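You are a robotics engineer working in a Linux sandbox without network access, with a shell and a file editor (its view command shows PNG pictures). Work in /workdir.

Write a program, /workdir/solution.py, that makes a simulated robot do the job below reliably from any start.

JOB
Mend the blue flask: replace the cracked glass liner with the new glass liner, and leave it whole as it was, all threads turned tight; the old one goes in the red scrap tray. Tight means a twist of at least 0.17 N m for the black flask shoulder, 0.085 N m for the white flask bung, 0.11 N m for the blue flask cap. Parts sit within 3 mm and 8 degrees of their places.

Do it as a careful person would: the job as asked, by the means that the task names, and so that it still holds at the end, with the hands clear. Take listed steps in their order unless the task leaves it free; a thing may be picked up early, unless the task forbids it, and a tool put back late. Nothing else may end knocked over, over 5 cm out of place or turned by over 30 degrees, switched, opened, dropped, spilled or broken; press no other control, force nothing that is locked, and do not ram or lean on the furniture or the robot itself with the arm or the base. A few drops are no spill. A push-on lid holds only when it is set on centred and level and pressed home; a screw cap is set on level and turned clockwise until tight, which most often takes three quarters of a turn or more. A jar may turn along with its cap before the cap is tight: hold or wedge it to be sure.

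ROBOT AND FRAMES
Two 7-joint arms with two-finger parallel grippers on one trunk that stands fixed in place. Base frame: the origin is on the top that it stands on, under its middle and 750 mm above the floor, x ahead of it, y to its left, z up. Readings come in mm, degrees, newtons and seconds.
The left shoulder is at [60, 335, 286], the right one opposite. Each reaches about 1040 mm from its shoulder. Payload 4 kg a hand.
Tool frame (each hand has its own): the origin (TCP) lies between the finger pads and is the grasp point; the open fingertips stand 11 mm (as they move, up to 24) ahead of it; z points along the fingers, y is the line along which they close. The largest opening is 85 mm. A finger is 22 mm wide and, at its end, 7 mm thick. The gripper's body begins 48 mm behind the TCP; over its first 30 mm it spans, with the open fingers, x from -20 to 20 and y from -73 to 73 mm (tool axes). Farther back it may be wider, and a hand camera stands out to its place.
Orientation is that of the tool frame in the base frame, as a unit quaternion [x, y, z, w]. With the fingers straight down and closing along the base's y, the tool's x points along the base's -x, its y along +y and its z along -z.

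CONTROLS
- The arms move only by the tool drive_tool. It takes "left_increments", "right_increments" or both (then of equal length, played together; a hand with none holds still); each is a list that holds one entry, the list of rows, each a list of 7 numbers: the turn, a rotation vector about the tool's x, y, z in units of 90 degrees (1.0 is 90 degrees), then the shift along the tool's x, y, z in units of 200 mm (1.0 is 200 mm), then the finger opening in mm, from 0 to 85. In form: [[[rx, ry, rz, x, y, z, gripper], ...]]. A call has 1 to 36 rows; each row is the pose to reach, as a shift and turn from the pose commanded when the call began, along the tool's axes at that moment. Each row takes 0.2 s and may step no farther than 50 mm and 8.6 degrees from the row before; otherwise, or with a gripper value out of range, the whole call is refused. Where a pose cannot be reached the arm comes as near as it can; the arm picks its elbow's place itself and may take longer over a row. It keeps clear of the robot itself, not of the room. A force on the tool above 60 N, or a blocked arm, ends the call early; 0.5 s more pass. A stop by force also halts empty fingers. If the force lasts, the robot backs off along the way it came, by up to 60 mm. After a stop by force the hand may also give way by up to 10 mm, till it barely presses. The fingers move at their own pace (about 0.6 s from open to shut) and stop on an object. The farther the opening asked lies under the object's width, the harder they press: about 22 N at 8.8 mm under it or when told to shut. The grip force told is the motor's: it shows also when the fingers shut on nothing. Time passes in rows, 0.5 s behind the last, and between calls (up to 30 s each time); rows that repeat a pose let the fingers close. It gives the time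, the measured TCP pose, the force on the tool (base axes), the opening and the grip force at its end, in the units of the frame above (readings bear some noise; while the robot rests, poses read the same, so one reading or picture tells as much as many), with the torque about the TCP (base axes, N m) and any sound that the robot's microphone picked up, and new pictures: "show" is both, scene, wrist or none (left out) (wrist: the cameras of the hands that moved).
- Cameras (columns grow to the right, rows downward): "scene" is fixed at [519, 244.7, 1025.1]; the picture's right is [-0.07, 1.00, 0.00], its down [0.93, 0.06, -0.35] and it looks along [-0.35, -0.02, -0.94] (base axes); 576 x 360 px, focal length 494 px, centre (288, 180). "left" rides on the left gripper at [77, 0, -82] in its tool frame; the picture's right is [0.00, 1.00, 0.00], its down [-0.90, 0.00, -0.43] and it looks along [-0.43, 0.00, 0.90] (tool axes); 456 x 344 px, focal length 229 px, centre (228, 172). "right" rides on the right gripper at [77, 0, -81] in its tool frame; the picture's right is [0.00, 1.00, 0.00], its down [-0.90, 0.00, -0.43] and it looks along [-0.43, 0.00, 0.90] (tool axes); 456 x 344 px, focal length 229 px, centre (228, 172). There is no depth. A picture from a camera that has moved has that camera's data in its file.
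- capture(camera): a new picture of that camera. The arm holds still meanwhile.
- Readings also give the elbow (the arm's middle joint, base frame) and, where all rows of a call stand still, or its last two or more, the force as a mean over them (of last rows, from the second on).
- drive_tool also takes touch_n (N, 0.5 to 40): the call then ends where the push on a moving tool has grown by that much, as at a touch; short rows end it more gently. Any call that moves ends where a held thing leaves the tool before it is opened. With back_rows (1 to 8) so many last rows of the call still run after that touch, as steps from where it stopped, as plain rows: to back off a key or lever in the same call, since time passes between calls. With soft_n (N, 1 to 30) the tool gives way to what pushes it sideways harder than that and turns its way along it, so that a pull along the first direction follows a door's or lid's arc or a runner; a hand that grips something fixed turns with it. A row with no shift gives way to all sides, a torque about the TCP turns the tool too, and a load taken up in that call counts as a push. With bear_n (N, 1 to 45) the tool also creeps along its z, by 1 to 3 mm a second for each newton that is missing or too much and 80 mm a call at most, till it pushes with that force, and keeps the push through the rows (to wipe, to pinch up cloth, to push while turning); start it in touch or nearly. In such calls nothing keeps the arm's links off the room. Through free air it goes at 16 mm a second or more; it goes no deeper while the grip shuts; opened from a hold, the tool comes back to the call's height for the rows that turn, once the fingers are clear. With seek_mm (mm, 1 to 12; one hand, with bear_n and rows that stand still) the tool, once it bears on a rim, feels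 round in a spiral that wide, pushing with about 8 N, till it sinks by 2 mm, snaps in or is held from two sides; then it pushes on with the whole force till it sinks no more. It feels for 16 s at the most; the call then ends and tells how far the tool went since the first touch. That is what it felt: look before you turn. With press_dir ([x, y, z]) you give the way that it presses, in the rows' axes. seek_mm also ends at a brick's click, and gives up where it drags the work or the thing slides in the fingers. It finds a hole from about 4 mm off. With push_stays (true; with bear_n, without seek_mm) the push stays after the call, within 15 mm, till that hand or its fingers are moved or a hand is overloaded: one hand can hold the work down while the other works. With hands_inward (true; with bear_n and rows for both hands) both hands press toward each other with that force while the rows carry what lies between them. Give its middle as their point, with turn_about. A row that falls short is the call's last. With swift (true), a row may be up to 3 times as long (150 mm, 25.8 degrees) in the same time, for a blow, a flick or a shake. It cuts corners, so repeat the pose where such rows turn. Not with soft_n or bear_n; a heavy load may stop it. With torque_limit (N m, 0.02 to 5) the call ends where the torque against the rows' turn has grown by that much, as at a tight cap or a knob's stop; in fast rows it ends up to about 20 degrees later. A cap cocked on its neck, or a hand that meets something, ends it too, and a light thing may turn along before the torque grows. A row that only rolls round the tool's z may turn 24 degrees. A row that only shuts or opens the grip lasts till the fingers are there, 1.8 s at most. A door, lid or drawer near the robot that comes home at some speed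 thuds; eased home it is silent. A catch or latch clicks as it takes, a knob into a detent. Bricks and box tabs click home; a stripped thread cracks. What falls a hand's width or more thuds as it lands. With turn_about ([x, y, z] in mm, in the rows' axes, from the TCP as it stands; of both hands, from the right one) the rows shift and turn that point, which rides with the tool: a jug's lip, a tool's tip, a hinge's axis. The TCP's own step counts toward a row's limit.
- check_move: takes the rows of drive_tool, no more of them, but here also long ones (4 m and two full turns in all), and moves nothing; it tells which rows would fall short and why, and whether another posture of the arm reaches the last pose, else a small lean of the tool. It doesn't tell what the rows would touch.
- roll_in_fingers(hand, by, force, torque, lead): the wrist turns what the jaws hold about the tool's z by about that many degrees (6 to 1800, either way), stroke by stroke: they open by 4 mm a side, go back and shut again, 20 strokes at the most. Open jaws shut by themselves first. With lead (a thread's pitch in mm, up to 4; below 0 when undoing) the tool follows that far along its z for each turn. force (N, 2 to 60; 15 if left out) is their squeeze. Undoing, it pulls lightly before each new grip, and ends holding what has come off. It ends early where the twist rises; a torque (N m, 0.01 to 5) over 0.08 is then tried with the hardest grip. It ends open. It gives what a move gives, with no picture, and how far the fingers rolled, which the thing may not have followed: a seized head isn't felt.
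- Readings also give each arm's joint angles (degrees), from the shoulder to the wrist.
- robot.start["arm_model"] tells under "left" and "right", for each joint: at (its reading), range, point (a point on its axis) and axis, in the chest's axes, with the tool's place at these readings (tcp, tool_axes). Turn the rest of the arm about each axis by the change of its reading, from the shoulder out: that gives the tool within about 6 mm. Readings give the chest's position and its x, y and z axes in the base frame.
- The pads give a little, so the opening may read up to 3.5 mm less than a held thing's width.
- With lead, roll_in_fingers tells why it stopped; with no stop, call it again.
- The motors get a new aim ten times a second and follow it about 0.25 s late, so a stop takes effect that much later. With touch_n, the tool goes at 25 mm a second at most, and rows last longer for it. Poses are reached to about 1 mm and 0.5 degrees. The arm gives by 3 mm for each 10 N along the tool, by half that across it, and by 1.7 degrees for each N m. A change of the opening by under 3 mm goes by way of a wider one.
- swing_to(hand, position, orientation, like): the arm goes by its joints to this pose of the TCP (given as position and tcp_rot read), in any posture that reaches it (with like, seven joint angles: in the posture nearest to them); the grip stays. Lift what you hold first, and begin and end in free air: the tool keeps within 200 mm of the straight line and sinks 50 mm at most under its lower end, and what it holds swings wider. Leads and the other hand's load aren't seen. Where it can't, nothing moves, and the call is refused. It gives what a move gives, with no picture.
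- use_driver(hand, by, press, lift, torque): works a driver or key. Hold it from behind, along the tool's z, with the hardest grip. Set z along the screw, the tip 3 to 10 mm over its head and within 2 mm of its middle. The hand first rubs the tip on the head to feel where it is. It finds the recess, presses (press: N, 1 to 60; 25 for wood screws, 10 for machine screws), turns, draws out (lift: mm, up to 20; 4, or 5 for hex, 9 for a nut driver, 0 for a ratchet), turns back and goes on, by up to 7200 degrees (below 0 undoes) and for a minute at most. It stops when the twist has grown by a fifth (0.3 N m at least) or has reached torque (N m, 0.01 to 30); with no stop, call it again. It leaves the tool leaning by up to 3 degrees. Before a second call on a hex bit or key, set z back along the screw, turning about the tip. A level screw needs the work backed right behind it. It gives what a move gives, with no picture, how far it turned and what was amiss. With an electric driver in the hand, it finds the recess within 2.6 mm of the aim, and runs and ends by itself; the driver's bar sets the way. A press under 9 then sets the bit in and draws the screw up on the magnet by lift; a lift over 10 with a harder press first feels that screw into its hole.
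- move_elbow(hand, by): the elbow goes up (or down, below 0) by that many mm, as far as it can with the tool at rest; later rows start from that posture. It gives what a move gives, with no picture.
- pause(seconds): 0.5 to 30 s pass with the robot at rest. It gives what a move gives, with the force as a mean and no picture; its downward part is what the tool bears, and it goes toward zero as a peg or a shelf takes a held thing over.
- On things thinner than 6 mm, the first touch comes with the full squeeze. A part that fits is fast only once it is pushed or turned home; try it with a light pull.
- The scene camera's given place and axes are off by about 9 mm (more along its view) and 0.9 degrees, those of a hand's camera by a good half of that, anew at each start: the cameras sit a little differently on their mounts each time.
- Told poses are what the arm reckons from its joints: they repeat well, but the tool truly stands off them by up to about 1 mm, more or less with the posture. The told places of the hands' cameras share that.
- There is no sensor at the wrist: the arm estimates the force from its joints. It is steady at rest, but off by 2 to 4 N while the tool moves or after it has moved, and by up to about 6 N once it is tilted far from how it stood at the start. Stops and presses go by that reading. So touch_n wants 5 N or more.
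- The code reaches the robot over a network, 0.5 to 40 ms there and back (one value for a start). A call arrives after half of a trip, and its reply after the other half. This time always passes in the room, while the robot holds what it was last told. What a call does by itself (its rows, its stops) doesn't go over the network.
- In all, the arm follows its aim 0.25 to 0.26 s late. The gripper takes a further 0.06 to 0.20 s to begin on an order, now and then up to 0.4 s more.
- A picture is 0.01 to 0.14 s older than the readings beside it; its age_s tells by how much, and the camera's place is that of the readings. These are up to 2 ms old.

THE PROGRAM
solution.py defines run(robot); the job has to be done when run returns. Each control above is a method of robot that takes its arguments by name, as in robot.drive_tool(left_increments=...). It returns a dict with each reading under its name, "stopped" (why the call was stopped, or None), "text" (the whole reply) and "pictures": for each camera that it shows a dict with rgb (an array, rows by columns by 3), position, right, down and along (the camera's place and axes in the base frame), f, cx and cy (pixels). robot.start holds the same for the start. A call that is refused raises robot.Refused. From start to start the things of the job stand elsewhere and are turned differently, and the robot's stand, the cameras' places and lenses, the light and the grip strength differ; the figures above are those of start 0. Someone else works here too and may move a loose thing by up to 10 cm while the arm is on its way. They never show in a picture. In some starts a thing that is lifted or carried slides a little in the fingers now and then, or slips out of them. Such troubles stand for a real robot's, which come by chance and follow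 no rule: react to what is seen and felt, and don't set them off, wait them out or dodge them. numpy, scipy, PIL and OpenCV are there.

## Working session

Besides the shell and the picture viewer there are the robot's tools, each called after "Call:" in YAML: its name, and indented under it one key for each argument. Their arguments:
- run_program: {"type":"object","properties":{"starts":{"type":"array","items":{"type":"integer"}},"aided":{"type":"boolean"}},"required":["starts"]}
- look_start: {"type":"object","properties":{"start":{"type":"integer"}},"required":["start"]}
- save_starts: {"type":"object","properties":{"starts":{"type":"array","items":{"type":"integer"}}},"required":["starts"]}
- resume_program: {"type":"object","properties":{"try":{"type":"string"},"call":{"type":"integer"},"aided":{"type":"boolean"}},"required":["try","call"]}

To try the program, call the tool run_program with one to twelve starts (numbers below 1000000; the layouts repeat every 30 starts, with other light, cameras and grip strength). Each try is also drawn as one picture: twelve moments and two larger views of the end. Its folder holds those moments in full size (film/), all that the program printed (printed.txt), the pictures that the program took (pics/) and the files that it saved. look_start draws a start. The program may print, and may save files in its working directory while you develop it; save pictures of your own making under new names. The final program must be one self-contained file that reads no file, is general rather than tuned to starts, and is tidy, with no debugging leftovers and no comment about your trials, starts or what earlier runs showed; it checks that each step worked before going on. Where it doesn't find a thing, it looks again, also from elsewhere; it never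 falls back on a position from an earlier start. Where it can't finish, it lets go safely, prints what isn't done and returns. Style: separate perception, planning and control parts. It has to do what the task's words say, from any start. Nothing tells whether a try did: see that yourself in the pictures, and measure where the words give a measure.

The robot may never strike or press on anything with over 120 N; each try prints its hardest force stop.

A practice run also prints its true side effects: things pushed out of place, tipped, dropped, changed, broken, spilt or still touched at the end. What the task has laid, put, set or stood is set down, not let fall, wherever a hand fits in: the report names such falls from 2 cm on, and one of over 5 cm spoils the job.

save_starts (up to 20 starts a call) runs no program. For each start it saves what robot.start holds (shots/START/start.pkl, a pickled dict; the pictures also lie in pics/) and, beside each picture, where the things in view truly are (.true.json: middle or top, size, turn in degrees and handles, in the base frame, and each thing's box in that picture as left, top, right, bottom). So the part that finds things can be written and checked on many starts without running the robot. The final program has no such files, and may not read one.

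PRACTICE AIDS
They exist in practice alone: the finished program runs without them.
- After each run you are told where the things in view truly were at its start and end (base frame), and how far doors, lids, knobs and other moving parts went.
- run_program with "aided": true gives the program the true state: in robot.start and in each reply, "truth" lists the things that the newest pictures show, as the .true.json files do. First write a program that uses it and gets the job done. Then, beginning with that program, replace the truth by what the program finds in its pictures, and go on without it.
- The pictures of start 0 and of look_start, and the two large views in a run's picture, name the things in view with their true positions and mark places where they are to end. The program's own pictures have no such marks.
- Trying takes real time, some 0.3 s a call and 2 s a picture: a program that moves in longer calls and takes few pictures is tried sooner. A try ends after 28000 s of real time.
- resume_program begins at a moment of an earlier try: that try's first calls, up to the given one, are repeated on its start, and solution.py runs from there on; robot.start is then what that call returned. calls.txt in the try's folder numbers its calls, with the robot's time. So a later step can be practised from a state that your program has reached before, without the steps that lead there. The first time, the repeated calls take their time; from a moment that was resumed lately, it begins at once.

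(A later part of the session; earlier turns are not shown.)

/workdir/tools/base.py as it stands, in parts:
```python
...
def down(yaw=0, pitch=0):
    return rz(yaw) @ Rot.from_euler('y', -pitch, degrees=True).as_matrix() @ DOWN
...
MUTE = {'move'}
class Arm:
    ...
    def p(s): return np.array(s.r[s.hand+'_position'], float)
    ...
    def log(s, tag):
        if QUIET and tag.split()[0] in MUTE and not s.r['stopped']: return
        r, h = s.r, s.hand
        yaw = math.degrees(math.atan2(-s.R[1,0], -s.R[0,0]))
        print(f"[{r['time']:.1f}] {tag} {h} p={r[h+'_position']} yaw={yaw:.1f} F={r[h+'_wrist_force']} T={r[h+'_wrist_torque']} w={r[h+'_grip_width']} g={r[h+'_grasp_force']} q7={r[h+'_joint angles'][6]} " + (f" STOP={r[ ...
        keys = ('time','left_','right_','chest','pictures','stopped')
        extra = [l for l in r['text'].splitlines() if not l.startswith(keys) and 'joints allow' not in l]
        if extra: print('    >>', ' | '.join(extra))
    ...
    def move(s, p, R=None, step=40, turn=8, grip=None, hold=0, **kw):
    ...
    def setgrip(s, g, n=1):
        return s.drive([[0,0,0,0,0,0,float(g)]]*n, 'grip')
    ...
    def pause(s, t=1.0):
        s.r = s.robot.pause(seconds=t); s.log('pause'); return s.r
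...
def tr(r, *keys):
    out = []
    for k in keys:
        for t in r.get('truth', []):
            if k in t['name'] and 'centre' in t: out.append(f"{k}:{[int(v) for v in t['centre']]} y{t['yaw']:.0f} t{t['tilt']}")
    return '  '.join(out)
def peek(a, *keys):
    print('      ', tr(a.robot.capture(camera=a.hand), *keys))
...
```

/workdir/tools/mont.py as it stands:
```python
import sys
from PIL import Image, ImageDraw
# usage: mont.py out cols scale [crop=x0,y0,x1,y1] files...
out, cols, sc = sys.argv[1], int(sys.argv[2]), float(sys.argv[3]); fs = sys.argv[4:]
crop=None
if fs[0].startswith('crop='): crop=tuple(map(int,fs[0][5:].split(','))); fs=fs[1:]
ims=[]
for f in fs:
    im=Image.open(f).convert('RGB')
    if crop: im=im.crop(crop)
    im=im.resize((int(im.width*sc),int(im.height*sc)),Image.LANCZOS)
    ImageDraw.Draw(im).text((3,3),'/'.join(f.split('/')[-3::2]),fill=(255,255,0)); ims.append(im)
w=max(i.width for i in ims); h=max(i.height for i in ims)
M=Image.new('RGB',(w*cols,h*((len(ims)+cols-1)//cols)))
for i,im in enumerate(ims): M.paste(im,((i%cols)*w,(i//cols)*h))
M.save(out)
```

Call:
resume_program:
  try: "runs/017_start22"
  call: 77
  aided: true

```text
start 22: the program ran to its end; ended at 147 s after 50 calls; force stops 0; side effects: none; picture: runs/019_start22/film.png
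truly, at the start (base frame, mm): new glass liner middle [223.0, -239.0, 75.0], turned -40.0 degrees; black flask shoulder middle [175.0, -100.0, 146.0], turned -90.0 degrees; blue flask cap middle [175.0, -100.0, 171.0], turned -90.0 degrees; scrap tray top [215.0, 142.0, 4.0], turned -63.0 degrees; flask leaflet middle [481.0, -115.0, 133.0], turned -81.0 degrees; blue flask case middle [175.0, -100.0, 69.0], turned -90.0 degrees
truly, at the end (base frame, mm): new glass liner middle [223.0, -239.0, 75.0], turned -40.0 degrees; green buffer ring middle [175.0, -100.0, 143.0], turned -76.0 degrees; yellow centring ring middle [300.0, -130.0, 5.0], turned -77.0 degrees; orange lip seal middle [300.0, -130.0, 16.0], turned -76.0 degrees; black flask shoulder middle [289.0, 11.0, 26.0], turned -174.0 degrees; blue flask cap middle [289.0, 11.0, 51.0], turned -174.0 degrees; cracked glass liner middle [175.0, -100.0, 91.0], turned -76.0 degrees; scrap tray top [215.0, 142.0, 4.0], turned -63.0 degrees; blue flask case middle [175.0, -100.0, 69.0], turned -78.0 degrees; red scrap tray middle [215.0, 142.0, 18.0], turned -63.0 degrees; flask leaflet middle [481.0, -115.0, 133.0], turned -81.0 degrees; address label middle [205.0, 430.0, 75.0], turned -90.0 degrees; label feeder middle [246.0, 430.0, 38.0], turned -90.0 degrees; mailer leaflet middle [539.0, 470.0, 133.0], turned -90.0 degrees; brown mailer right lid wing middle [310.0, 666.0, 2.0], turned to 0.0 degrees (shut 90.0, open 0.0); brown mailer right back ear middle [212.0, 657.0, 2.0], turned to 0.0 degrees (shut 90.0, open 0.0)
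truly, parts that move: brown mailer right lid wing turns from 90 (shut) to 0 (open) degrees: 0 at the start, 0 to 0 on the way, 0 at the end; brown mailer right back ear turns from 90 (shut) to 0 (open) degrees: 0 at the start, 0 to 0 on the way, 0 at the end
3 g=1.0 q7=89.9 
       green:[175, -100, 169] y-78 t0  cracked:[175, -100, 91] y-78 t0
[123.2] move right p=[175.6, -99.0, 186.1] yaw=-29.9 F=[-0.1, 0.1, -1.8] T=[-0.12, -0.08, 0.26] w=38.4 g=3.4 q7=91.1  STOP=stopped in row 4 (right hand): the force on the tool changed by as much as was asked; the 
[123.2] down right p=[175.6, -99.0, 186.1] yaw=-29.9 F=[-0.1, 0.1, -1.8] T=[-0.12, -0.08, 0.26] w=38.4 g=3.4 q7=91.1  STOP=stopped in row 4 (right hand): the force on the tool changed by as much as was asked; the 
       green:[175, -100, 143] y-77 t0
trial 160.5 33
[128.5] shut right p=[174.6, -98.8, 161.1] yaw=-29.9 F=[0.1, 0.1, 0.3] T=[-0.02, -0.06, 0.04] w=39.1 g=14.0 q7=94.5 
[129.8] up right p=[175.4, -100.0, 192.2] yaw=-29.9 F=[-1.2, 0.5, -1.4] T=[-0.19, -0.16, 0.12] w=36.1 g=7.6 q7=89.0 
       green:[175, -100, 173] y-77 t0  cracked:[175, -100, 96] y-77 t0
[133.3] held right p=[175.5, -100.1, 192.7] yaw=-29.9 F=[-1.0, 0.0, 0.2] T=[-0.07, -0.17, 0.2] w=33.6 g=1.4 q7=89.0 
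       green:[176, -100, 170] y-76 t0  cracked:[175, -100, 91] y-77 t0
[134.0] move right p=[175.4, -99.9, 192.3] yaw=-29.9 F=[-0.3, 0.2, 0.8] T=[-0.21, 0.05, -0.12] w=33.1 g=1.0 q7=89.0  STOP=stopped in row 1 (right hand): the held thing left the tool; the commanded pose is now the
[134.0] down right p=[175.4, -99.9, 192.3] yaw=-29.9 F=[-0.3, 0.2, 0.8] T=[-0.21, 0.05, -0.12] w=33.1 g=1.0 q7=89.0  STOP=stopped in row 1 (right hand): the held thing left the tool; the commanded pose is now the
       green:[176, -100, 143] y-78 t0
trial 160.5 28
[139.0] shut right p=[175.0, -99.2, 160.8] yaw=-29.9 F=[-0.6, -0.4, -0.5] T=[0.15, -0.03, 0.05] w=39.1 g=24.5 q7=95.3 
[141.0] up right p=[174.6, -99.8, 192.5] yaw=-30.0 F=[-0.2, -0.4, -0.6] T=[0.18, 0.17, 0.11] w=36.1 g=18.4 q7=88.7 
       green:[176, -101, 173] y-77 t0  cracked:[175, -100, 98] y-77 t1
[144.5] held right p=[174.7, -99.8, 192.5] yaw=-30.0 F=[-0.1, -0.9, -1.1] T=[0.22, 0.03, 0.16] w=35.6 g=18.1 q7=88.6 
       green:[176, -101, 173] y-76 t1  cracked:[175, -100, 97] y-76 t1
[145.7] move right p=[174.7, -99.1, 186.4] yaw=-30.0 F=[-0.4, 0.5, -1.1] T=[-0.01, 0.0, 0.16] w=36.1 g=18.5 q7=89.5  STOP=stopped in row 3 (right hand): the force on the tool changed by as much as was asked; the 
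[145.7] down right p=[174.7, -99.1, 186.4] yaw=-30.0 F=[-0.4, 0.5, -1.1] T=[-0.01, 0.0, 0.16] w=36.1 g=18.5 q7=89.5  STOP=stopped in row 3 (right hand): the force on the tool changed by as much as was asked; the 
       green:[175, -100, 143] y-76 t0
```

```bash
cd /workdir; R=$(ls -d runs/*|tail -1); cat $R/printed.txt | sed 's/yaw.*F=/F=/; s/T=.*w=/w=/' | cut -c1-130
```

```text
trial 160.5 38
[104.2] shut right p=[174.9, -99.9, 160.8] F=[-1.0, -0.8, -0.6] w=39.6 g=2.6 q7=97.1 
[106.0] move right p=[174.8, -99.7, 192.8] F=[0.0, 0.8, -2.2] w=37.5 g=0.0 q7=90.1  STOP=stopped in row 4 (right hand): the held t
[106.0] up right p=[174.8, -99.7, 192.8] F=[0.0, 0.8, -2.2] w=37.5 g=0.0 q7=90.1  STOP=stopped in row 4 (right hand): the held thi
       green:[176, -99, 143] y-77 t0  cracked:[175, -100, 91] y-79 t0
[109.5] held right p=[174.8, -99.7, 192.8] F=[-0.4, 0.9, -2.3] w=37.5 g=0.1 q7=90.1 
       green:[176, -99, 143] y-77 t0  cracked:[175, -100, 91] y-79 t0
[111.7] move right p=[174.8, -99.2, 169.7] F=[0.0, -0.4, 1.5] w=38.0 g=0.0 q7=94.9  STOP=stopped in row 8 (right hand): the force 
[111.7] down right p=[174.8, -99.2, 169.7] F=[0.0, -0.4, 1.5] w=38.0 g=0.0 q7=94.9  STOP=stopped in row 8 (right hand): the force 
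       green:[176, -100, 143] y-77 t0
trial 160.5 36
[116.6] shut right p=[174.9, -99.5, 161.0] F=[0.1, -0.7, 0.0] w=39.1 g=7.5 q7=96.2 
[118.3] move right p=[175.0, -99.8, 193.2] F=[-0.1, 0.5, -0.5] w=36.3 g=0.5 q7=89.8  STOP=stopped in row 4 (right hand): the held 
[118.3] up right p=[175.0, -99.8, 193.2] F=[-0.1, 0.5, -0.5] w=36.3 g=0.5 q7=89.8  STOP=stopped in row 4 (right hand): the held th
       green:[175, -100, 169] y-78 t0  cracked:[175, -100, 91] y-78 t0
[121.9] held right p=[175.1, -99.9, 193.2] F=[-0.6, 0.4, -0.2] w=36.3 g=1.0 q7=89.9 
       green:[175, -100, 169] y-78 t0  cracked:[175, -100, 91] y-78 t0
[123.2] move right p=[175.6, -99.0, 186.1] F=[-0.1, 0.1, -1.8] w=38.4 g=3.4 q7=91.1  STOP=stopped in row 4 (right hand): the force
[123.2] down right p=[175.6, -99.0, 186.1] F=[-0.1, 0.1, -1.8] w=38.4 g=3.4 q7=91.1  STOP=stopped in row 4 (right hand): the force
       green:[175, -100, 143] y-77 t0
trial 160.5 33
[128.5] shut right p=[174.6, -98.8, 161.1] F=[0.1, 0.1, 0.3] w=39.1 g=14.0 q7=94.5 
[129.8] up right p=[175.4, -100.0, 192.2] F=[-1.2, 0.5, -1.4] w=36.1 g=7.6 q7=89.0 
       green:[175, -100, 173] y-77 t0  cracked:[175, -100, 96] y-77 t0
[133.3] held right p=[175.5, -100.1, 192.7] F=[-1.0, 0.0, 0.2] w=33.6 g=1.4 q7=89.0 
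       green:[176, -100, 170] y-76 t0  cracked:[175, -100, 91] y-77 t0
[134.0] move right p=[175.4, -99.9, 192.3] F=[-0.3, 0.2, 0.8] w=33.1 g=1.0 q7=89.0  STOP=stopped in row 1 (right hand): the held t
[134.0] down right p=[175.4, -99.9, 192.3] F=[-0.3, 0.2, 0.8] w=33.1 g=1.0 q7=89.0  STOP=stopped in row 1 (right hand): the held t
       green:[176, -100, 143] y-78 t0
trial 160.5 28
[139.0] shut right p=[175.0, -99.2, 160.8] F=[-0.6, -0.4, -0.5] w=39.1 g=24.5 q7=95.3 
[141.0] up right p=[174.6, -99.8, 192.5] F=[-0.2, -0.4, -0.6] w=36.1 g=18.4 q7=88.7 
       green:[176, -101, 173] y-77 t0  cracked:[175, -100, 98] y-77 t1
[144.5] held right p=[174.7, -99.8, 192.5] F=[-0.1, -0.9, -1.1] w=35.6 g=18.1 q7=88.6 
       green:[176, -101, 173] y-76 t1  cracked:[175, -100, 97] y-76 t1
[145.7] move right p=[174.7, -99.1, 186.4] F=[-0.4, 0.5, -1.1] w=36.1 g=18.5 q7=89.5  STOP=stopped in row 3 (right hand): the forc
[145.7] down right p=[174.7, -99.1, 186.4] F=[-0.4, 0.5, -1.1] w=36.1 g=18.5 q7=89.5  STOP=stopped in row 3 (right hand): the forc
       green:[175, -100, 143] y-76 t0
```

```bash
cd /workdir; cat > tools/e3.py <<'EOF'
MUTE |= {'grip'}
def run(robot):
    a = Arm(robot, 'right'); b = Arm(robot, 'left')
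    F = np.array([175,-99.7,0.]); R = down(-30); P = np.array([280,-200,0.])+[20,10,0]
    b.move([340,200,450], down(0)); b.move([300,560,420], down(30))
    z0 = 160.5
    a.setgrip(50); a.move(F+[0,0,z0], R, step=20); a.move(F+[0,0,z0], R)
    a.setgrip(31); a.log('shut')
    a.move(F+[0,0,z0+50], step=50); a.log('up'); peek(a,'green','cracked')
    a.r = robot.pause(seconds=3); a.log('held'); peek(a,'green','cracked')
    if a.r['truth'] and [t for t in a.r['truth'] if 'green' in t['name']][0]['centre'][2] < 180: return
    a.move(P+[0,0,215], R); a.log('over'); peek(a,'green')
    a.move(P+[0,0,40], R); a.move(P+[0,0,18], R, step=2, touch_n=5); peek(a,'green')
    a.setgrip(52); peek(a,'green'); a.move(P+[0,0,23.5], R)
    a.setgrip(36.5); a.log('shut'); a.move(P+[0,0,215], R); a.log('up'); peek(a,'green')
    a.move(F+[0,0,200], R); a.move(F+[0,0,200], R); a.log('over'); peek(a,'green')
    for z in (188,182,176,168,162):
        a.move(F+[0,0,z], R, step=3); a.log('down'); peek(a,'green')
    a.setgrip(50)
EOF
cat tools/base.py tools/e3.py > solution.py
```

```text
(no output)
```

Call:
resume_program:
  try: "runs/017_start22"
  call: 77
  aided: true

```text
start 22: the program ran to its end; ended at 109 s after 10 calls; force stops 0; side effects: none; picture: runs/020_start22/film.png
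truly, at the start (base frame, mm): new glass liner middle [223.0, -239.0, 75.0], turned -40.0 degrees; black flask shoulder middle [175.0, -100.0, 146.0], turned -90.0 degrees; blue flask cap middle [175.0, -100.0, 171.0], turned -90.0 degrees; scrap tray top [215.0, 142.0, 4.0], turned -63.0 degrees; flask leaflet middle [481.0, -115.0, 133.0], turned -81.0 degrees; blue flask case middle [175.0, -100.0, 69.0], turned -90.0 degrees
truly, at the end (base frame, mm): new glass liner middle [223.0, -239.0, 75.0], turned -40.0 degrees; green buffer ring middle [175.0, -100.0, 143.0], turned -80.0 degrees; yellow centring ring middle [300.0, -130.0, 5.0], turned -77.0 degrees; orange lip seal middle [300.0, -130.0, 16.0], turned -76.0 degrees; black flask shoulder middle [289.0, 11.0, 26.0], turned -174.0 degrees; blue flask cap middle [289.0, 11.0, 51.0], turned -174.0 degrees; cracked glass liner middle [176.0, -100.0, 91.0], turned -79.0 degrees; scrap tray top [215.0, 142.0, 4.0], turned -63.0 degrees; blue flask case middle [175.0, -99.0, 69.0], turned -79.0 degrees; red scrap tray middle [215.0, 142.0, 18.0], turned -63.0 degrees; flask leaflet middle [481.0, -115.0, 133.0], turned -81.0 degrees; address label middle [205.0, 430.0, 75.0], turned -90.0 degrees; label feeder middle [246.0, 430.0, 38.0], turned -90.0 degrees; mailer leaflet middle [539.0, 470.0, 133.0], turned -90.0 degrees; brown mailer right lid wing middle [310.0, 666.0, 2.0], turned to 0.0 degrees (shut 90.0, open 0.0); brown mailer right back ear middle [212.0, 657.0, 2.0], turned to 0.0 degrees (shut 90.0, open 0.0)
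truly, parts that move: brown mailer right lid wing turns from 90 (shut) to 0 (open) degrees: 0 at the start, 0 to 0 on the way, 0 at the end; brown mailer right back ear turns from 90 (shut) to 0 (open) degrees: 0 at the start, 0 to 0 on the way, 0 at the end
[104.7] shut right p=[175.0, -99.9, 160.8] yaw=-29.8 F=[-1.0, -0.8, -0.2] T=[0.22, -0.18, 0.22] w=39.6 g=23.5 q7=97.1 
[105.9] move right p=[174.2, -99.1, 210.6] yaw=-29.7 F=[0.0, 1.1, -2.1] T=[-0.22, 0.02, 0.13] w=33.1 g=0.2 q7=86.8  STOP=stopped in row 1 (right hand): the held thing left the tool; the commanded pose is now the
[105.9] up right p=[174.2, -99.1, 210.6] yaw=-29.7 F=[0.0, 1.1, -2.1] T=[-0.22, 0.02, 0.13] w=33.1 g=0.2 q7=86.8  STOP=stopped in row 1 (right hand): the held thing left the tool; the commanded pose is now the
       green:[175, -100, 143] y-80 t0  cracked:[176, -100, 91] y-79 t0
[109.4] held right p=[174.2, -99.0, 210.6] yaw=-29.7 F=[-0.2, 1.0, -2.2] T=[-0.17, 0.06, 0.05] w=30.8 g=0.1 q7=86.8 
       green:[175, -100, 143] y-80 t0  cracked:[176, -100, 91] y-79 t0
```

```bash
cd /workdir; R=$(ls -d runs/*|tail -1); cat $R/printed.txt | sed 's/yaw.*F=/F=/; s/T=.*w=/w=/' | cut -c1-130 | head -14; tail -1 $R/calls.txt
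```

```text
[104.7] shut right p=[175.0, -99.9, 160.8] F=[-1.0, -0.8, -0.2] w=39.6 g=23.5 q7=97.1 
[105.9] move right p=[174.2, -99.1, 210.6] F=[0.0, 1.1, -2.1] w=33.1 g=0.2 q7=86.8  STOP=stopped in row 1 (right hand): the held t
[105.9] up right p=[174.2, -99.1, 210.6] F=[0.0, 1.1, -2.1] w=33.1 g=0.2 q7=86.8  STOP=stopped in row 1 (right hand): the held thi
       green:[175, -100, 143] y-80 t0  cracked:[176, -100, 91] y-79 t0
[109.4] held right p=[174.2, -99.0, 210.6] F=[-0.2, 1.0, -2.2] w=30.8 g=0.1 q7=86.8 
       green:[175, -100, 143] y-80 t0  cracked:[176, -100, 91] y-79 t0
87 109.4 s capture
```

```bash
cd /workdir; cat > tools/e3.py <<'EOF'
MUTE |= {'grip'}
def run(robot):
    a = Arm(robot, 'right'); b = Arm(robot, 'left')
    F = np.array([175,-99.7,0.]); R = down(-30)
    b.move([340,200,450], down(0)); b.move([300,560,420], down(30))
    a.setgrip(46); a.move(F+[0,0,165], R, step=20); a.move(F+[0,0,150], R, step=2, touch_n=5)
    z0 = a.p[2]
    def up(d):
        a.r = robot.drive_tool(right_increments=[[[0,0,0,0,0,-d/200,float(a.grip)]]], show='wrist')
        print(f"   z={a.p[2]:.1f} w={a.r['right_grip_width']} g={a.r['right_grasp_force']} {'LEFT' if a.r['stopped'] else ''}", tr(a.r,'green','cracked'))
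    for g in (37.0, 36.0):
        print('trial', g)
        a.setgrip(46); a.move(F+[0,0,z0], R, step=20); a.move(F+[0,0,z0], R)
        a.setgrip(g); up(18)
        for k in range(8): up(2)
        up(6)
        if [t for t in a.r['truth'] if 'green' in t['name']][0]['centre'][2] > 172: break
EOF
cat tools/base.py tools/e3.py > solution.py
```

```text
(no output)
```

Call:
resume_program:
  try: "runs/017_start22"
  call: 77
  aided: true

```text
start 22: the program ran to its end; ended at 115 s after 19 calls; force stops 0; side effects: fl old is still touched; picture: runs/021_start22/film.png
truly, at the start (base frame, mm): new glass liner middle [223.0, -239.0, 75.0], turned -40.0 degrees; black flask shoulder middle [175.0, -100.0, 146.0], turned -90.0 degrees; blue flask cap middle [175.0, -100.0, 171.0], turned -90.0 degrees; scrap tray top [215.0, 142.0, 4.0], turned -63.0 degrees; flask leaflet middle [481.0, -115.0, 133.0], turned -81.0 degrees; blue flask case middle [175.0, -100.0, 69.0], turned -90.0 degrees
truly, at the end (base frame, mm): new glass liner middle [223.0, -239.0, 75.0], turned -40.0 degrees; green buffer ring middle [174.0, -101.0, 175.0], turned -76.0 degrees; orange lip seal middle [300.0, -130.0, 16.0], turned -76.0 degrees; black flask shoulder middle [289.0, 11.0, 26.0], turned -174.0 degrees; blue flask cap middle [289.0, 11.0, 51.0], turned -174.0 degrees; cracked glass liner middle [175.0, -100.0, 123.0], turned -75.0 degrees; scrap tray top [215.0, 142.0, 4.0], turned -63.0 degrees; blue flask case middle [175.0, -100.0, 69.0], turned -79.0 degrees; red scrap tray middle [215.0, 142.0, 18.0], turned -63.0 degrees; flask leaflet middle [481.0, -115.0, 133.0], turned -81.0 degrees; address label middle [205.0, 430.0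, 75.0], turned -90.0 degrees; label feeder middle [246.0, 430.0, 38.0], turned -90.0 degrees; mailer leaflet middle [539.0, 470.0, 133.0], turned -90.0 degrees; brown mailer right lid wing middle [310.0, 666.0, 2.0], turned to 0.0 degrees (shut 90.0, open 0.0); brown mailer right back ear middle [212.0, 657.0, 2.0], turned to 0.0 degrees (shut 90.0, open 0.0)
truly, parts that move: brown mailer right lid wing turns from 90 (shut) to 0 (open) degrees: 0 at the start, 0 to 0 on the way, 0 at the end; brown mailer right back ear turns from 90 (shut) to 0 (open) degrees: 0 at the start, 0 to 0 on the way, 0 at the end
trial 37.0
   z=167.7 w=40.5 g=11.0  green:[175, -101, 153] y-76 t0  cracked:[175, -100, 101] y-75 t0
   z=170.2 w=40.5 g=9.6  green:[175, -101, 155] y-76 t0  cracked:[175, -100, 103] y-75 t0
   z=172.7 w=40.5 g=9.3  green:[174, -101, 158] y-76 t0  cracked:[175, -100, 106] y-75 t0
   z=174.6 w=40.5 g=9.3  green:[174, -101, 159] y-76 t0  cracked:[175, -100, 107] y-75 t0
   z=176.4 w=40.5 g=9.4  green:[174, -101, 161] y-76 t0  cracked:[175, -100, 109] y-75 t0
   z=177.7 w=40.5 g=9.9  green:[174, -101, 163] y-76 t0  cracked:[175, -100, 111] y-75 t0
   z=179.9 w=40.5 g=9.5  green:[174, -101, 165] y-76 t0  cracked:[175, -100, 113] y-75 t0
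   z=181.6 w=40.5 g=9.0  green:[174, -101, 167] y-76 t0  cracked:[175, -100, 115] y-75 t0
   z=184.8 w=40.5 g=9.2  green:[174, -101, 170] y-76 t0  cracked:[175, -100, 118] y-75 t0
   z=189.9 w=40.5 g=9.3  green:[174, -101, 175] y-76 t0  cracked:[175, -100, 123] y-75 t0
```

```bash
cd /workdir; python3 - <<'EOF'
s=open('tools/e3.py').read()
s=s.replace("""; a.move(F+[0,0,150], R, step=2, touch_n=5)
    z0 = a.p[2]""","""
    z0 = 159.0""").replace("up(18)","up(20)").replace("(37.0, 36.0)","(37.2, 36.4, 35.5)")
s=s.replace("[2] > 172: break","[2] > 174: break")
open('tools/e3.py','w').write(s)
EOF
cat tools/base.py tools/e3.py > solution.py
```

```text
(no output)
```

Call:
resume_program:
  try: "runs/017_start22"
  call: 77
  aided: true

```text
start 22: the program ran to its end; ended at 135 s after 46 calls; force stops 0; side effects: none; picture: runs/022_start22/film.png
truly, at the start (base frame, mm): new glass liner middle [223.0, -239.0, 75.0], turned -40.0 degrees; black flask shoulder middle [175.0, -100.0, 146.0], turned -90.0 degrees; blue flask cap middle [175.0, -100.0, 171.0], turned -90.0 degrees; scrap tray top [215.0, 142.0, 4.0], turned -63.0 degrees; flask leaflet middle [481.0, -115.0, 133.0], turned -81.0 degrees; blue flask case middle [175.0, -100.0, 69.0], turned -90.0 degrees
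truly, at the end (base frame, mm): new glass liner middle [223.0, -239.0, 75.0], turned -40.0 degrees; green buffer ring middle [175.0, -100.0, 143.0], turned -76.0 degrees; yellow centring ring middle [300.0, -130.0, 5.0], turned -77.0 degrees; orange lip seal middle [300.0, -130.0, 16.0], turned -76.0 degrees; black flask shoulder middle [289.0, 11.0, 26.0], turned -174.0 degrees; blue flask cap middle [289.0, 11.0, 51.0], turned -174.0 degrees; cracked glass liner middle [175.0, -100.0, 91.0], turned -76.0 degrees; scrap tray top [215.0, 142.0, 4.0], turned -63.0 degrees; blue flask case middle [175.0, -100.0, 69.0], turned -79.0 degrees; red scrap tray middle [215.0, 142.0, 18.0], turned -63.0 degrees; flask leaflet middle [481.0, -115.0, 133.0], turned -81.0 degrees; address label middle [205.0, 430.0, 75.0], turned -90.0 degrees; label feeder middle [246.0, 430.0, 38.0], turned -90.0 degrees; mailer leaflet middle [539.0, 470.0, 133.0], turned -90.0 degrees; brown mailer right lid wing middle [310.0, 666.0, 2.0], turned to 0.0 degrees (shut 90.0, open 0.0); brown mailer right back ear middle [212.0, 657.0, 2.0], turned to 0.0 degrees (shut 90.0, open 0.0)
truly, parts that move: brown mailer right lid wing turns from 90 (shut) to 0 (open) degrees: 0 at the start, 0 to 0 on the way, 0 at the end; brown mailer right back ear turns from 90 (shut) to 0 (open) degrees: 0 at the start, 0 to 0 on the way, 0 at the end
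39.1 g=4.3  green:[175, -100, 166] y-77 t0  cracked:[175, -100, 91] y-77 t0
   z=185.2 w=38.4 g=2.5  green:[175, -100, 166] y-77 t0  cracked:[175, -100, 91] y-77 t0
   z=187.4 w=38.4 g=1.9  green:[175, -99, 166] y-77 t0  cracked:[175, -100, 91] y-77 t0
   z=189.6 w=38.4 g=1.3  green:[175, -99, 165] y-77 t0  cracked:[175, -100, 91] y-77 t0
   z=190.9 w=37.3 g=0.1 LEFT green:[175, -100, 143] y-78 t0  cracked:[175, -100, 91] y-77 t0
   z=192.9 w=37.3 g=0.0  green:[175, -100, 143] y-78 t0  cracked:[175, -100, 91] y-77 t0
   z=194.8 w=37.3 g=0.1  green:[175, -100, 143] y-78 t0  cracked:[175, -100, 91] y-77 t0
   z=201.1 w=37.3 g=0.0  green:[175, -100, 143] y-78 t0  cracked:[175, -100, 91] y-77 t0
trial 36.4
   z=178.9 w=39.6 g=6.3  green:[175, -100, 162] y-77 t0  cracked:[176, -100, 91] y-77 t0
   z=180.8 w=39.6 g=6.9  green:[175, -99, 164] y-77 t0  cracked:[176, -100, 91] y-77 t0
   z=182.9 w=38.9 g=4.9  green:[175, -99, 166] y-77 t0  cracked:[176, -100, 91] y-77 t0
   z=185.1 w=38.0 g=3.0  green:[175, -99, 166] y-77 t0  cracked:[176, -100, 91] y-77 t0
   z=187.1 w=38.4 g=3.3  green:[175, -99, 166] y-77 t1  cracked:[176, -100, 91] y-77 t0
   z=189.0 w=38.4 g=3.6  green:[175, -99, 165] y-76 t2  cracked:[176, -100, 91] y-77 t0
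   z=190.9 w=36.3 g=0.0  green:[176, -100, 143] y-76 t1  cracked:[176, -100, 91] y-77 t0
   z=190.9 w=36.3 g=0.1 LEFT green:[176, -100, 143] y-76 t0  cracked:[176, -100, 91] y-77 t0
   z=193.2 w=36.3 g=0.0  green:[176, -100, 143] y-76 t0  cracked:[176, -100, 91] y-77 t0
   z=199.2 w=36.3 g=0.2  green:[176, -100, 143] y-76 t0  cracked:[176, -100, 91] y-77 t0
trial 35.5
   z=179.7 w=39.1 g=8.5  green:[176, -100, 163] y-76 t0  cracked:[175, -100, 91] y-76 t0
   z=181.7 w=39.1 g=8.5  green:[176, -100, 165] y-76 t0  cracked:[175, -99, 91] y-76 t0
   z=184.1 w=36.8 g=2.1  green:[175, -100, 166] y-75 t1  cracked:[175, -99, 91] y-76 t0
   z=185.6 w=36.3 g=2.5 LEFT green:[175, -100, 167] y-76 t1  cracked:[175, -99, 91] y-76 t0
   z=187.9 w=36.1 g=0.3  green:[175, -100, 169] y-75 t2  cracked:[175, -100, 91] y-76 t0
   z=189.1 w=36.1 g=0.6  green:[175, -100, 169] y-76 t0  cracked:[175, -100, 91] y-76 t0
   z=191.7 w=36.1 g=0.9  green:[176, -99, 170] y-76 t0  cracked:[175, -100, 91] y-76 t0
   z=193.5 w=36.1 g=1.4  green:[175, -99, 171] y-76 t1  cracked:[175, -100, 91] y-76 t0
   z=195.6 w=35.2 g=0.0  green:[175, -99, 165] y-75 t9  cracked:[175, -100, 91] y-76 t0
   z=201.9 w=35.2 g=0.0  green:[175, -100, 143] y-76 t0  cracked:[175, -100, 91] y-76 t0
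```

```bash
cd /workdir; R=$(ls -d runs/*|tail -1); python3 tools/mont.py view/a.png 5 2.4 crop=158,170,298,310 $(ls $R/pics/*right.png | tail -10)
```

```text
(no output)
```

View /workdir/view/a.png

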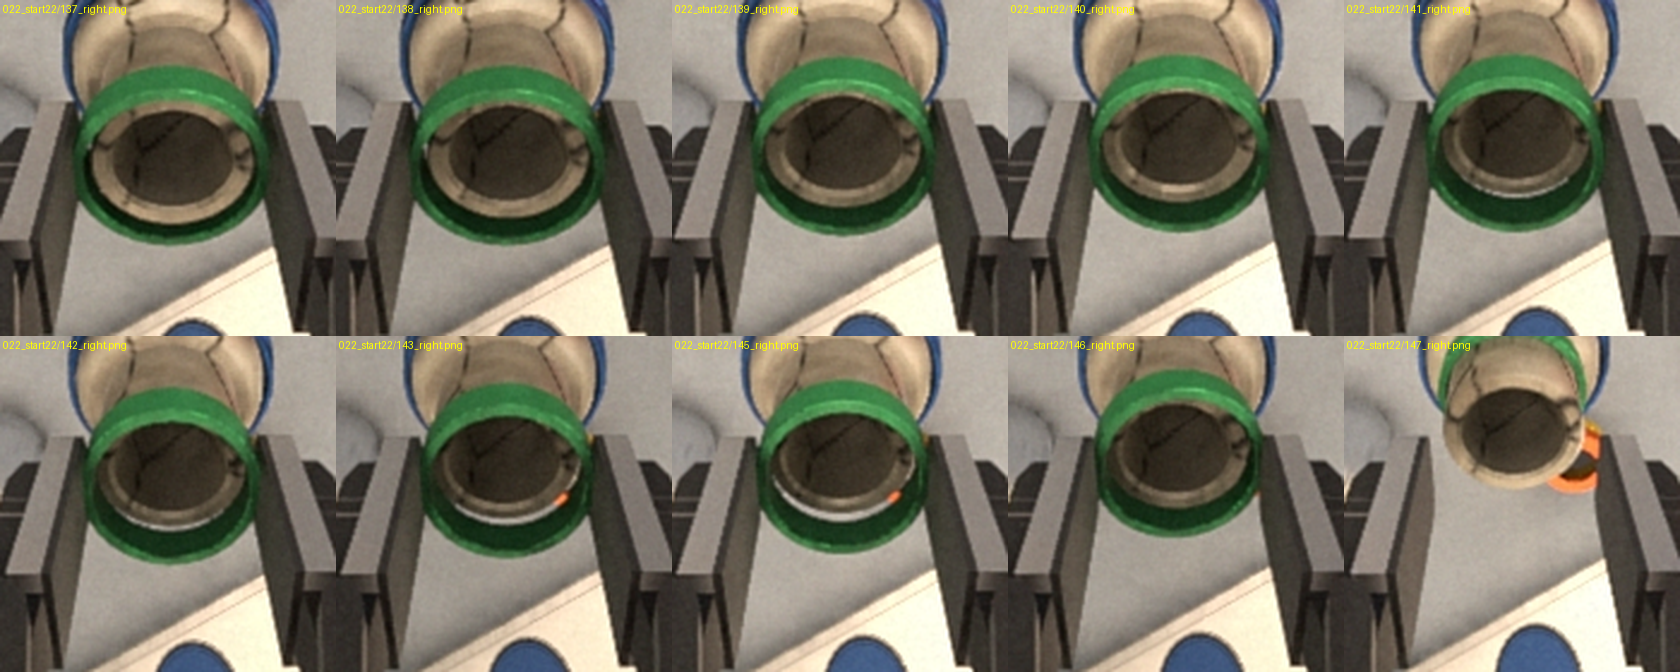

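```bash
cd /workdir; ls; cat tools/base.py; cat tools/e3.py; cat tools/kin.py
```

```text
pics
runs
shots
solution.py
start0
tools
view
import math, pickle
import numpy as np
from scipy.spatial.transform import Rotation as Rot
from PIL import Image
DOWN = np.diag([-1.0, 1.0, -1.0])
def rz(d): return Rot.from_euler('z', d, degrees=True).as_matrix()
def down(yaw=0, pitch=0):
    return rz(yaw) @ Rot.from_euler('y', -pitch, degrees=True).as_matrix() @ DOWN
SEEN = {}
QUIET = True
MUTE = {'move'}
class Arm:
    def __init__(s, robot, hand):
        s.robot, s.hand, s.r = robot, hand, robot.start
        s.grip = 0.0 if s.r[hand+'_grasp_force'] > 5 else min(85.0, s.r[hand+'_grip_width'])
    @property
    def p(s): return np.array(s.r[s.hand+'_position'], float)
    @property
    def R(s): return Rot.from_quat(s.r[s.hand+'_tcp_rot']).as_matrix()
    def log(s, tag):
        if QUIET and tag.split()[0] in MUTE and not s.r['stopped']: return
        r, h = s.r, s.hand
        yaw = math.degrees(math.atan2(-s.R[1,0], -s.R[0,0]))
        print(f"[{r['time']:.1f}] {tag} {h} p={r[h+'_position']} yaw={yaw:.1f} F={r[h+'_wrist_force']} T={r[h+'_wrist_torque']} w={r[h+'_grip_width']} g={r[h+'_grasp_force']} q7={r[h+'_joint angles'][6]} " + (f" STOP={r['stopped'][:90]}" if r['stopped'] else ''))
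        keys = ('time','left_','right_','chest','pictures','stopped')
        extra = [l for l in r['text'].splitlines() if not l.startswith(keys) and 'joints allow' not in l]
        if extra: print('    >>', ' | '.join(extra))
    def rows(s, p, R, step=40, turn=8, grip=None, hold=0):
        g = s.grip if grip is None else grip
        d = s.R.T @ (np.asarray(p, float) - s.p)
        w = Rot.from_matrix(s.R.T @ R).as_rotvec(degrees=True)
        n = max(1, math.ceil(np.linalg.norm(d)/step), math.ceil(np.linalg.norm(w)/turn))
        rows = [[*(w*k/n/90), *(d*k/n/200), g] for k in range(1, n+1)]
        return [[float(v) for v in r] for r in rows + [rows[-1]]*hold]
    def drive(s, rows, tag='drive', **kw):
        s.r = s.robot.drive_tool(**{s.hand+'_increments': [rows]}, **kw)
        s.grip = rows[-1][6]
        s.log(tag); return s.r
    def move(s, p, R=None, step=40, turn=8, grip=None, hold=0, **kw):
        R = s.R if R is None else R
        for _ in range(4):
            rows = s.rows(p, R, step, turn, grip, hold)
            s.drive(rows[:36], 'move', **kw)
            if len(rows) <= 36 or s.r['stopped']: break
        if not s.r['stopped'] and np.linalg.norm(s.p - p) > 4:
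            s.log('SHORT'); raise SystemExit('short')
        return s.r
    def setgrip(s, g, n=1):
        return s.drive([[0,0,0,0,0,0,float(g)]]*n, 'grip')
    def roll(s, **kw):
        s.r = s.robot.roll_in_fingers(hand=s.hand, **kw); s.log(f'roll {kw}')
        s.grip = 0.0 if s.r[s.hand+'_grasp_force'] > 5 else min(85.0, s.r[s.hand+'_grip_width'])
        return s.r
    def snap(s, name=None, cam=None):
        r = s.robot.capture(camera=cam or s.hand)
        if r.get('truth'):
            for t in r['truth']:
                key = str({k:v for k,v in t.items() if k!='box'})
                if SEEN.get(t['name']) != key and 'leaflet' not in t['name']:
                    SEEN[t['name']] = key; print('      ', ' '.join(str(v) for k,v in t.items() if k!='box'))
        return r['pictures'][cam or s.hand]
    def turn(s, deg, step=10, dz=0, grip=None, **kw):
        n = max(1, math.ceil(abs(deg)/step)); g = s.grip if grip is None else grip
        rows = [[0,0,deg*k/n/90,0,0,dz*k/n/200,float(g)] for k in range(1,n+1)]
        return s.drive(rows, f'turn {deg} {kw}', **kw)
    def bear(s, n, rows=3, **kw):
        return s.drive([[0,0,0,0,0,0,float(s.grip)]]*rows, f'bear {n}', bear_n=n, **kw)
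    def pause(s, t=1.0):
        s.r = s.robot.pause(seconds=t); s.log('pause'); return s.r
    def swing(s, p, R, like=None):
        kw = {} if like is None else {'like': [float(v) for v in like]}
        s.r = s.robot.swing_to(hand=s.hand, position=[float(v) for v in p], orientation=[float(v) for v in Rot.from_matrix(R).as_quat()], **kw)
        s.log('swing'); print('    q', s.r[s.hand+'_joint angles']); return s.r
def side(az, pitch):
    # tool pointing from azimuth az toward the axis, pitched down; camera on top
    return down(az+180, 90-pitch) @ rz(180)

def yaw_of(a): return math.degrees(math.atan2(-a.R[1,0], -a.R[0,0]))
def spin(a, p, yaw, step=20, **kw):
    # pure roll to an absolute yaw (no wrap), then settle on p
    d = yaw - yaw_of(a)
    if abs(d) > 1: a.turn(-d, step=step, **kw)
    a.move(p, down(yaw))
def tr(r, *keys):
    out = []
    for k in keys:
        for t in r.get('truth', []):
            if k in t['name'] and 'centre' in t: out.append(f"{k}:{[int(v) for v in t['centre']]} y{t['yaw']:.0f} t{t['tilt']}")
    return '  '.join(out)
def peek(a, *keys):
    print('      ', tr(a.robot.capture(camera=a.hand), *keys))
_drive = Arm.drive; CALLS = [0]
def _guarded(s, *a, **k):
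    CALLS[0] += 1
    if CALLS[0] > 250: raise SystemExit('call budget')
    return _drive(s, *a, **k)
Arm.drive = _guarded
def put(a, p, zlo, open_, R=None, n=5):
    a.move([p[0],p[1],p[2]+8], R, step=25); a.move([p[0],p[1],p[2]+8], R)
    a.move([p[0],p[1],zlo], R, step=2, touch_n=n); a.setgrip(open_)
MUTE |= {'grip'}
def run(robot):
    a = Arm(robot, 'right'); b = Arm(robot, 'left')
    F = np.array([175,-99.7,0.]); R = down(-30)
    b.move([340,200,450], down(0)); b.move([300,560,420], down(30))
    a.setgrip(46); a.move(F+[0,0,165], R, step=20)
    z0 = 159.0
    def up(d):
        a.r = robot.drive_tool(right_increments=[[[0,0,0,0,0,-d/200,float(a.grip)]]], show='wrist')
        print(f"   z={a.p[2]:.1f} w={a.r['right_grip_width']} g={a.r['right_grasp_force']} {'LEFT' if a.r['stopped'] else ''}", tr(a.r,'green','cracked'))
    for g in (37.2, 36.4, 35.5):
        print('trial', g)
        a.setgrip(46); a.move(F+[0,0,z0], R, step=20); a.move(F+[0,0,z0], R)
        a.setgrip(g); up(20)
        for k in range(8): up(2)
        up(6)
        if [t for t in a.r['truth'] if 'green' in t['name']][0]['centre'][2] > 174: break
import numpy as np, math
from scipy.spatial.transform import Rotation as Rot
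class Chain:
    def __init__(s, start, hand):
        m = start['arm_model'][hand]
        s.origin = np.array(start['chest position'], float)
        s.at = np.array(m['at'], float); s.range = np.array(m['range'], float)
        s.point = np.array(m['point'], float) + s.origin
        s.axis = np.array(m['axis'], float); s.axis /= np.linalg.norm(s.axis, axis=1)[:, None]
        s.tcp = np.array(m['tcp'], float) + s.origin
        s.tool = np.array(m['tool_axes'], float).T
    def fk(s, q):
        R = np.eye(3); t = np.zeros(3); P = []; A = []
        for i in range(7):
            P.append(R @ s.point[i] + t); A.append(R @ s.axis[i])
            Ri = Rot.from_rotvec(s.axis[i]*math.radians(q[i]-s.at[i])).as_matrix()
            t = t + R @ (s.point[i] - Ri @ s.point[i]); R = R @ Ri
        return R @ s.tcp + t, R @ s.tool, np.array(P), np.array(A)
```

```bash
cd /workdir; ls runs; tail -5 runs/017_start22/calls.txt; nproc; cat shots/22/pics/000_scene.true.json | head -80
```

```text
002_start1
004_start22
005_start22
006_start22
007_start22
008_start9
009_start9
010_start9
011_start9
012_start9
013_start9
014_start9
015_start9
016_start22
017_start22
018_start22
019_start22
020_start22
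021_start22
022_start22
22043 20084.0 s drive_tool
22044 20084.9 s drive_tool
22045 20085.8 s drive_tool
22046 20086.7 s drive_tool
22047 20087.6 s drive_tool
2
{"time_s": 0.0, "things": [{"name": "new glass liner", "centre": [223.0, -239.0, 75.0], "size": [53.0, 53.0, 150.0], "yaw": -40.0, "tilt": 0, "foot_top_z": [0.0, 150.0], "box": [325, 238, 352, 263]}, {"name": "black flask shoulder", "centre": [175.0, -100.0, 146.0], "size": [64.0, 64.0, 52.0], "yaw": -90.0, "tilt": 0, "foot_top_z": [120.0, 173.0], "box": [258, 220, 289, 239]}, {"name": "blue flask cap", "centre": [175.0, -100.0, 171.0], "size": [60.0, 60.0, 48.0], "yaw": -90.0, "tilt": 0, "foot_top_z": [147.0, 195.0], "box": [257, 194, 288, 232]}, {"name": "scrap tray", "top": [215.0, 142.0, 4.0], "size": [194.0, 134.0], "yaw": -63.0}, {"name": "flask leaflet", "centre": [481.0, -115.0, 133.0], "size": [420.0, 193.0, 265.0], "yaw": -81.0, "tilt": 0, "foot_top_z": [0.0, 265.0], "box": [277, 56, 473, 248]}, {"name": "blue flask case", "centre": [175.0, -100.0, 69.0], "size": [60.0, 60.0, 122.0], "yaw": -90.0, "tilt": 0, "foot_top_z": [8.0, 130.0], "box": [260, 231, 288, 259]}]}
```

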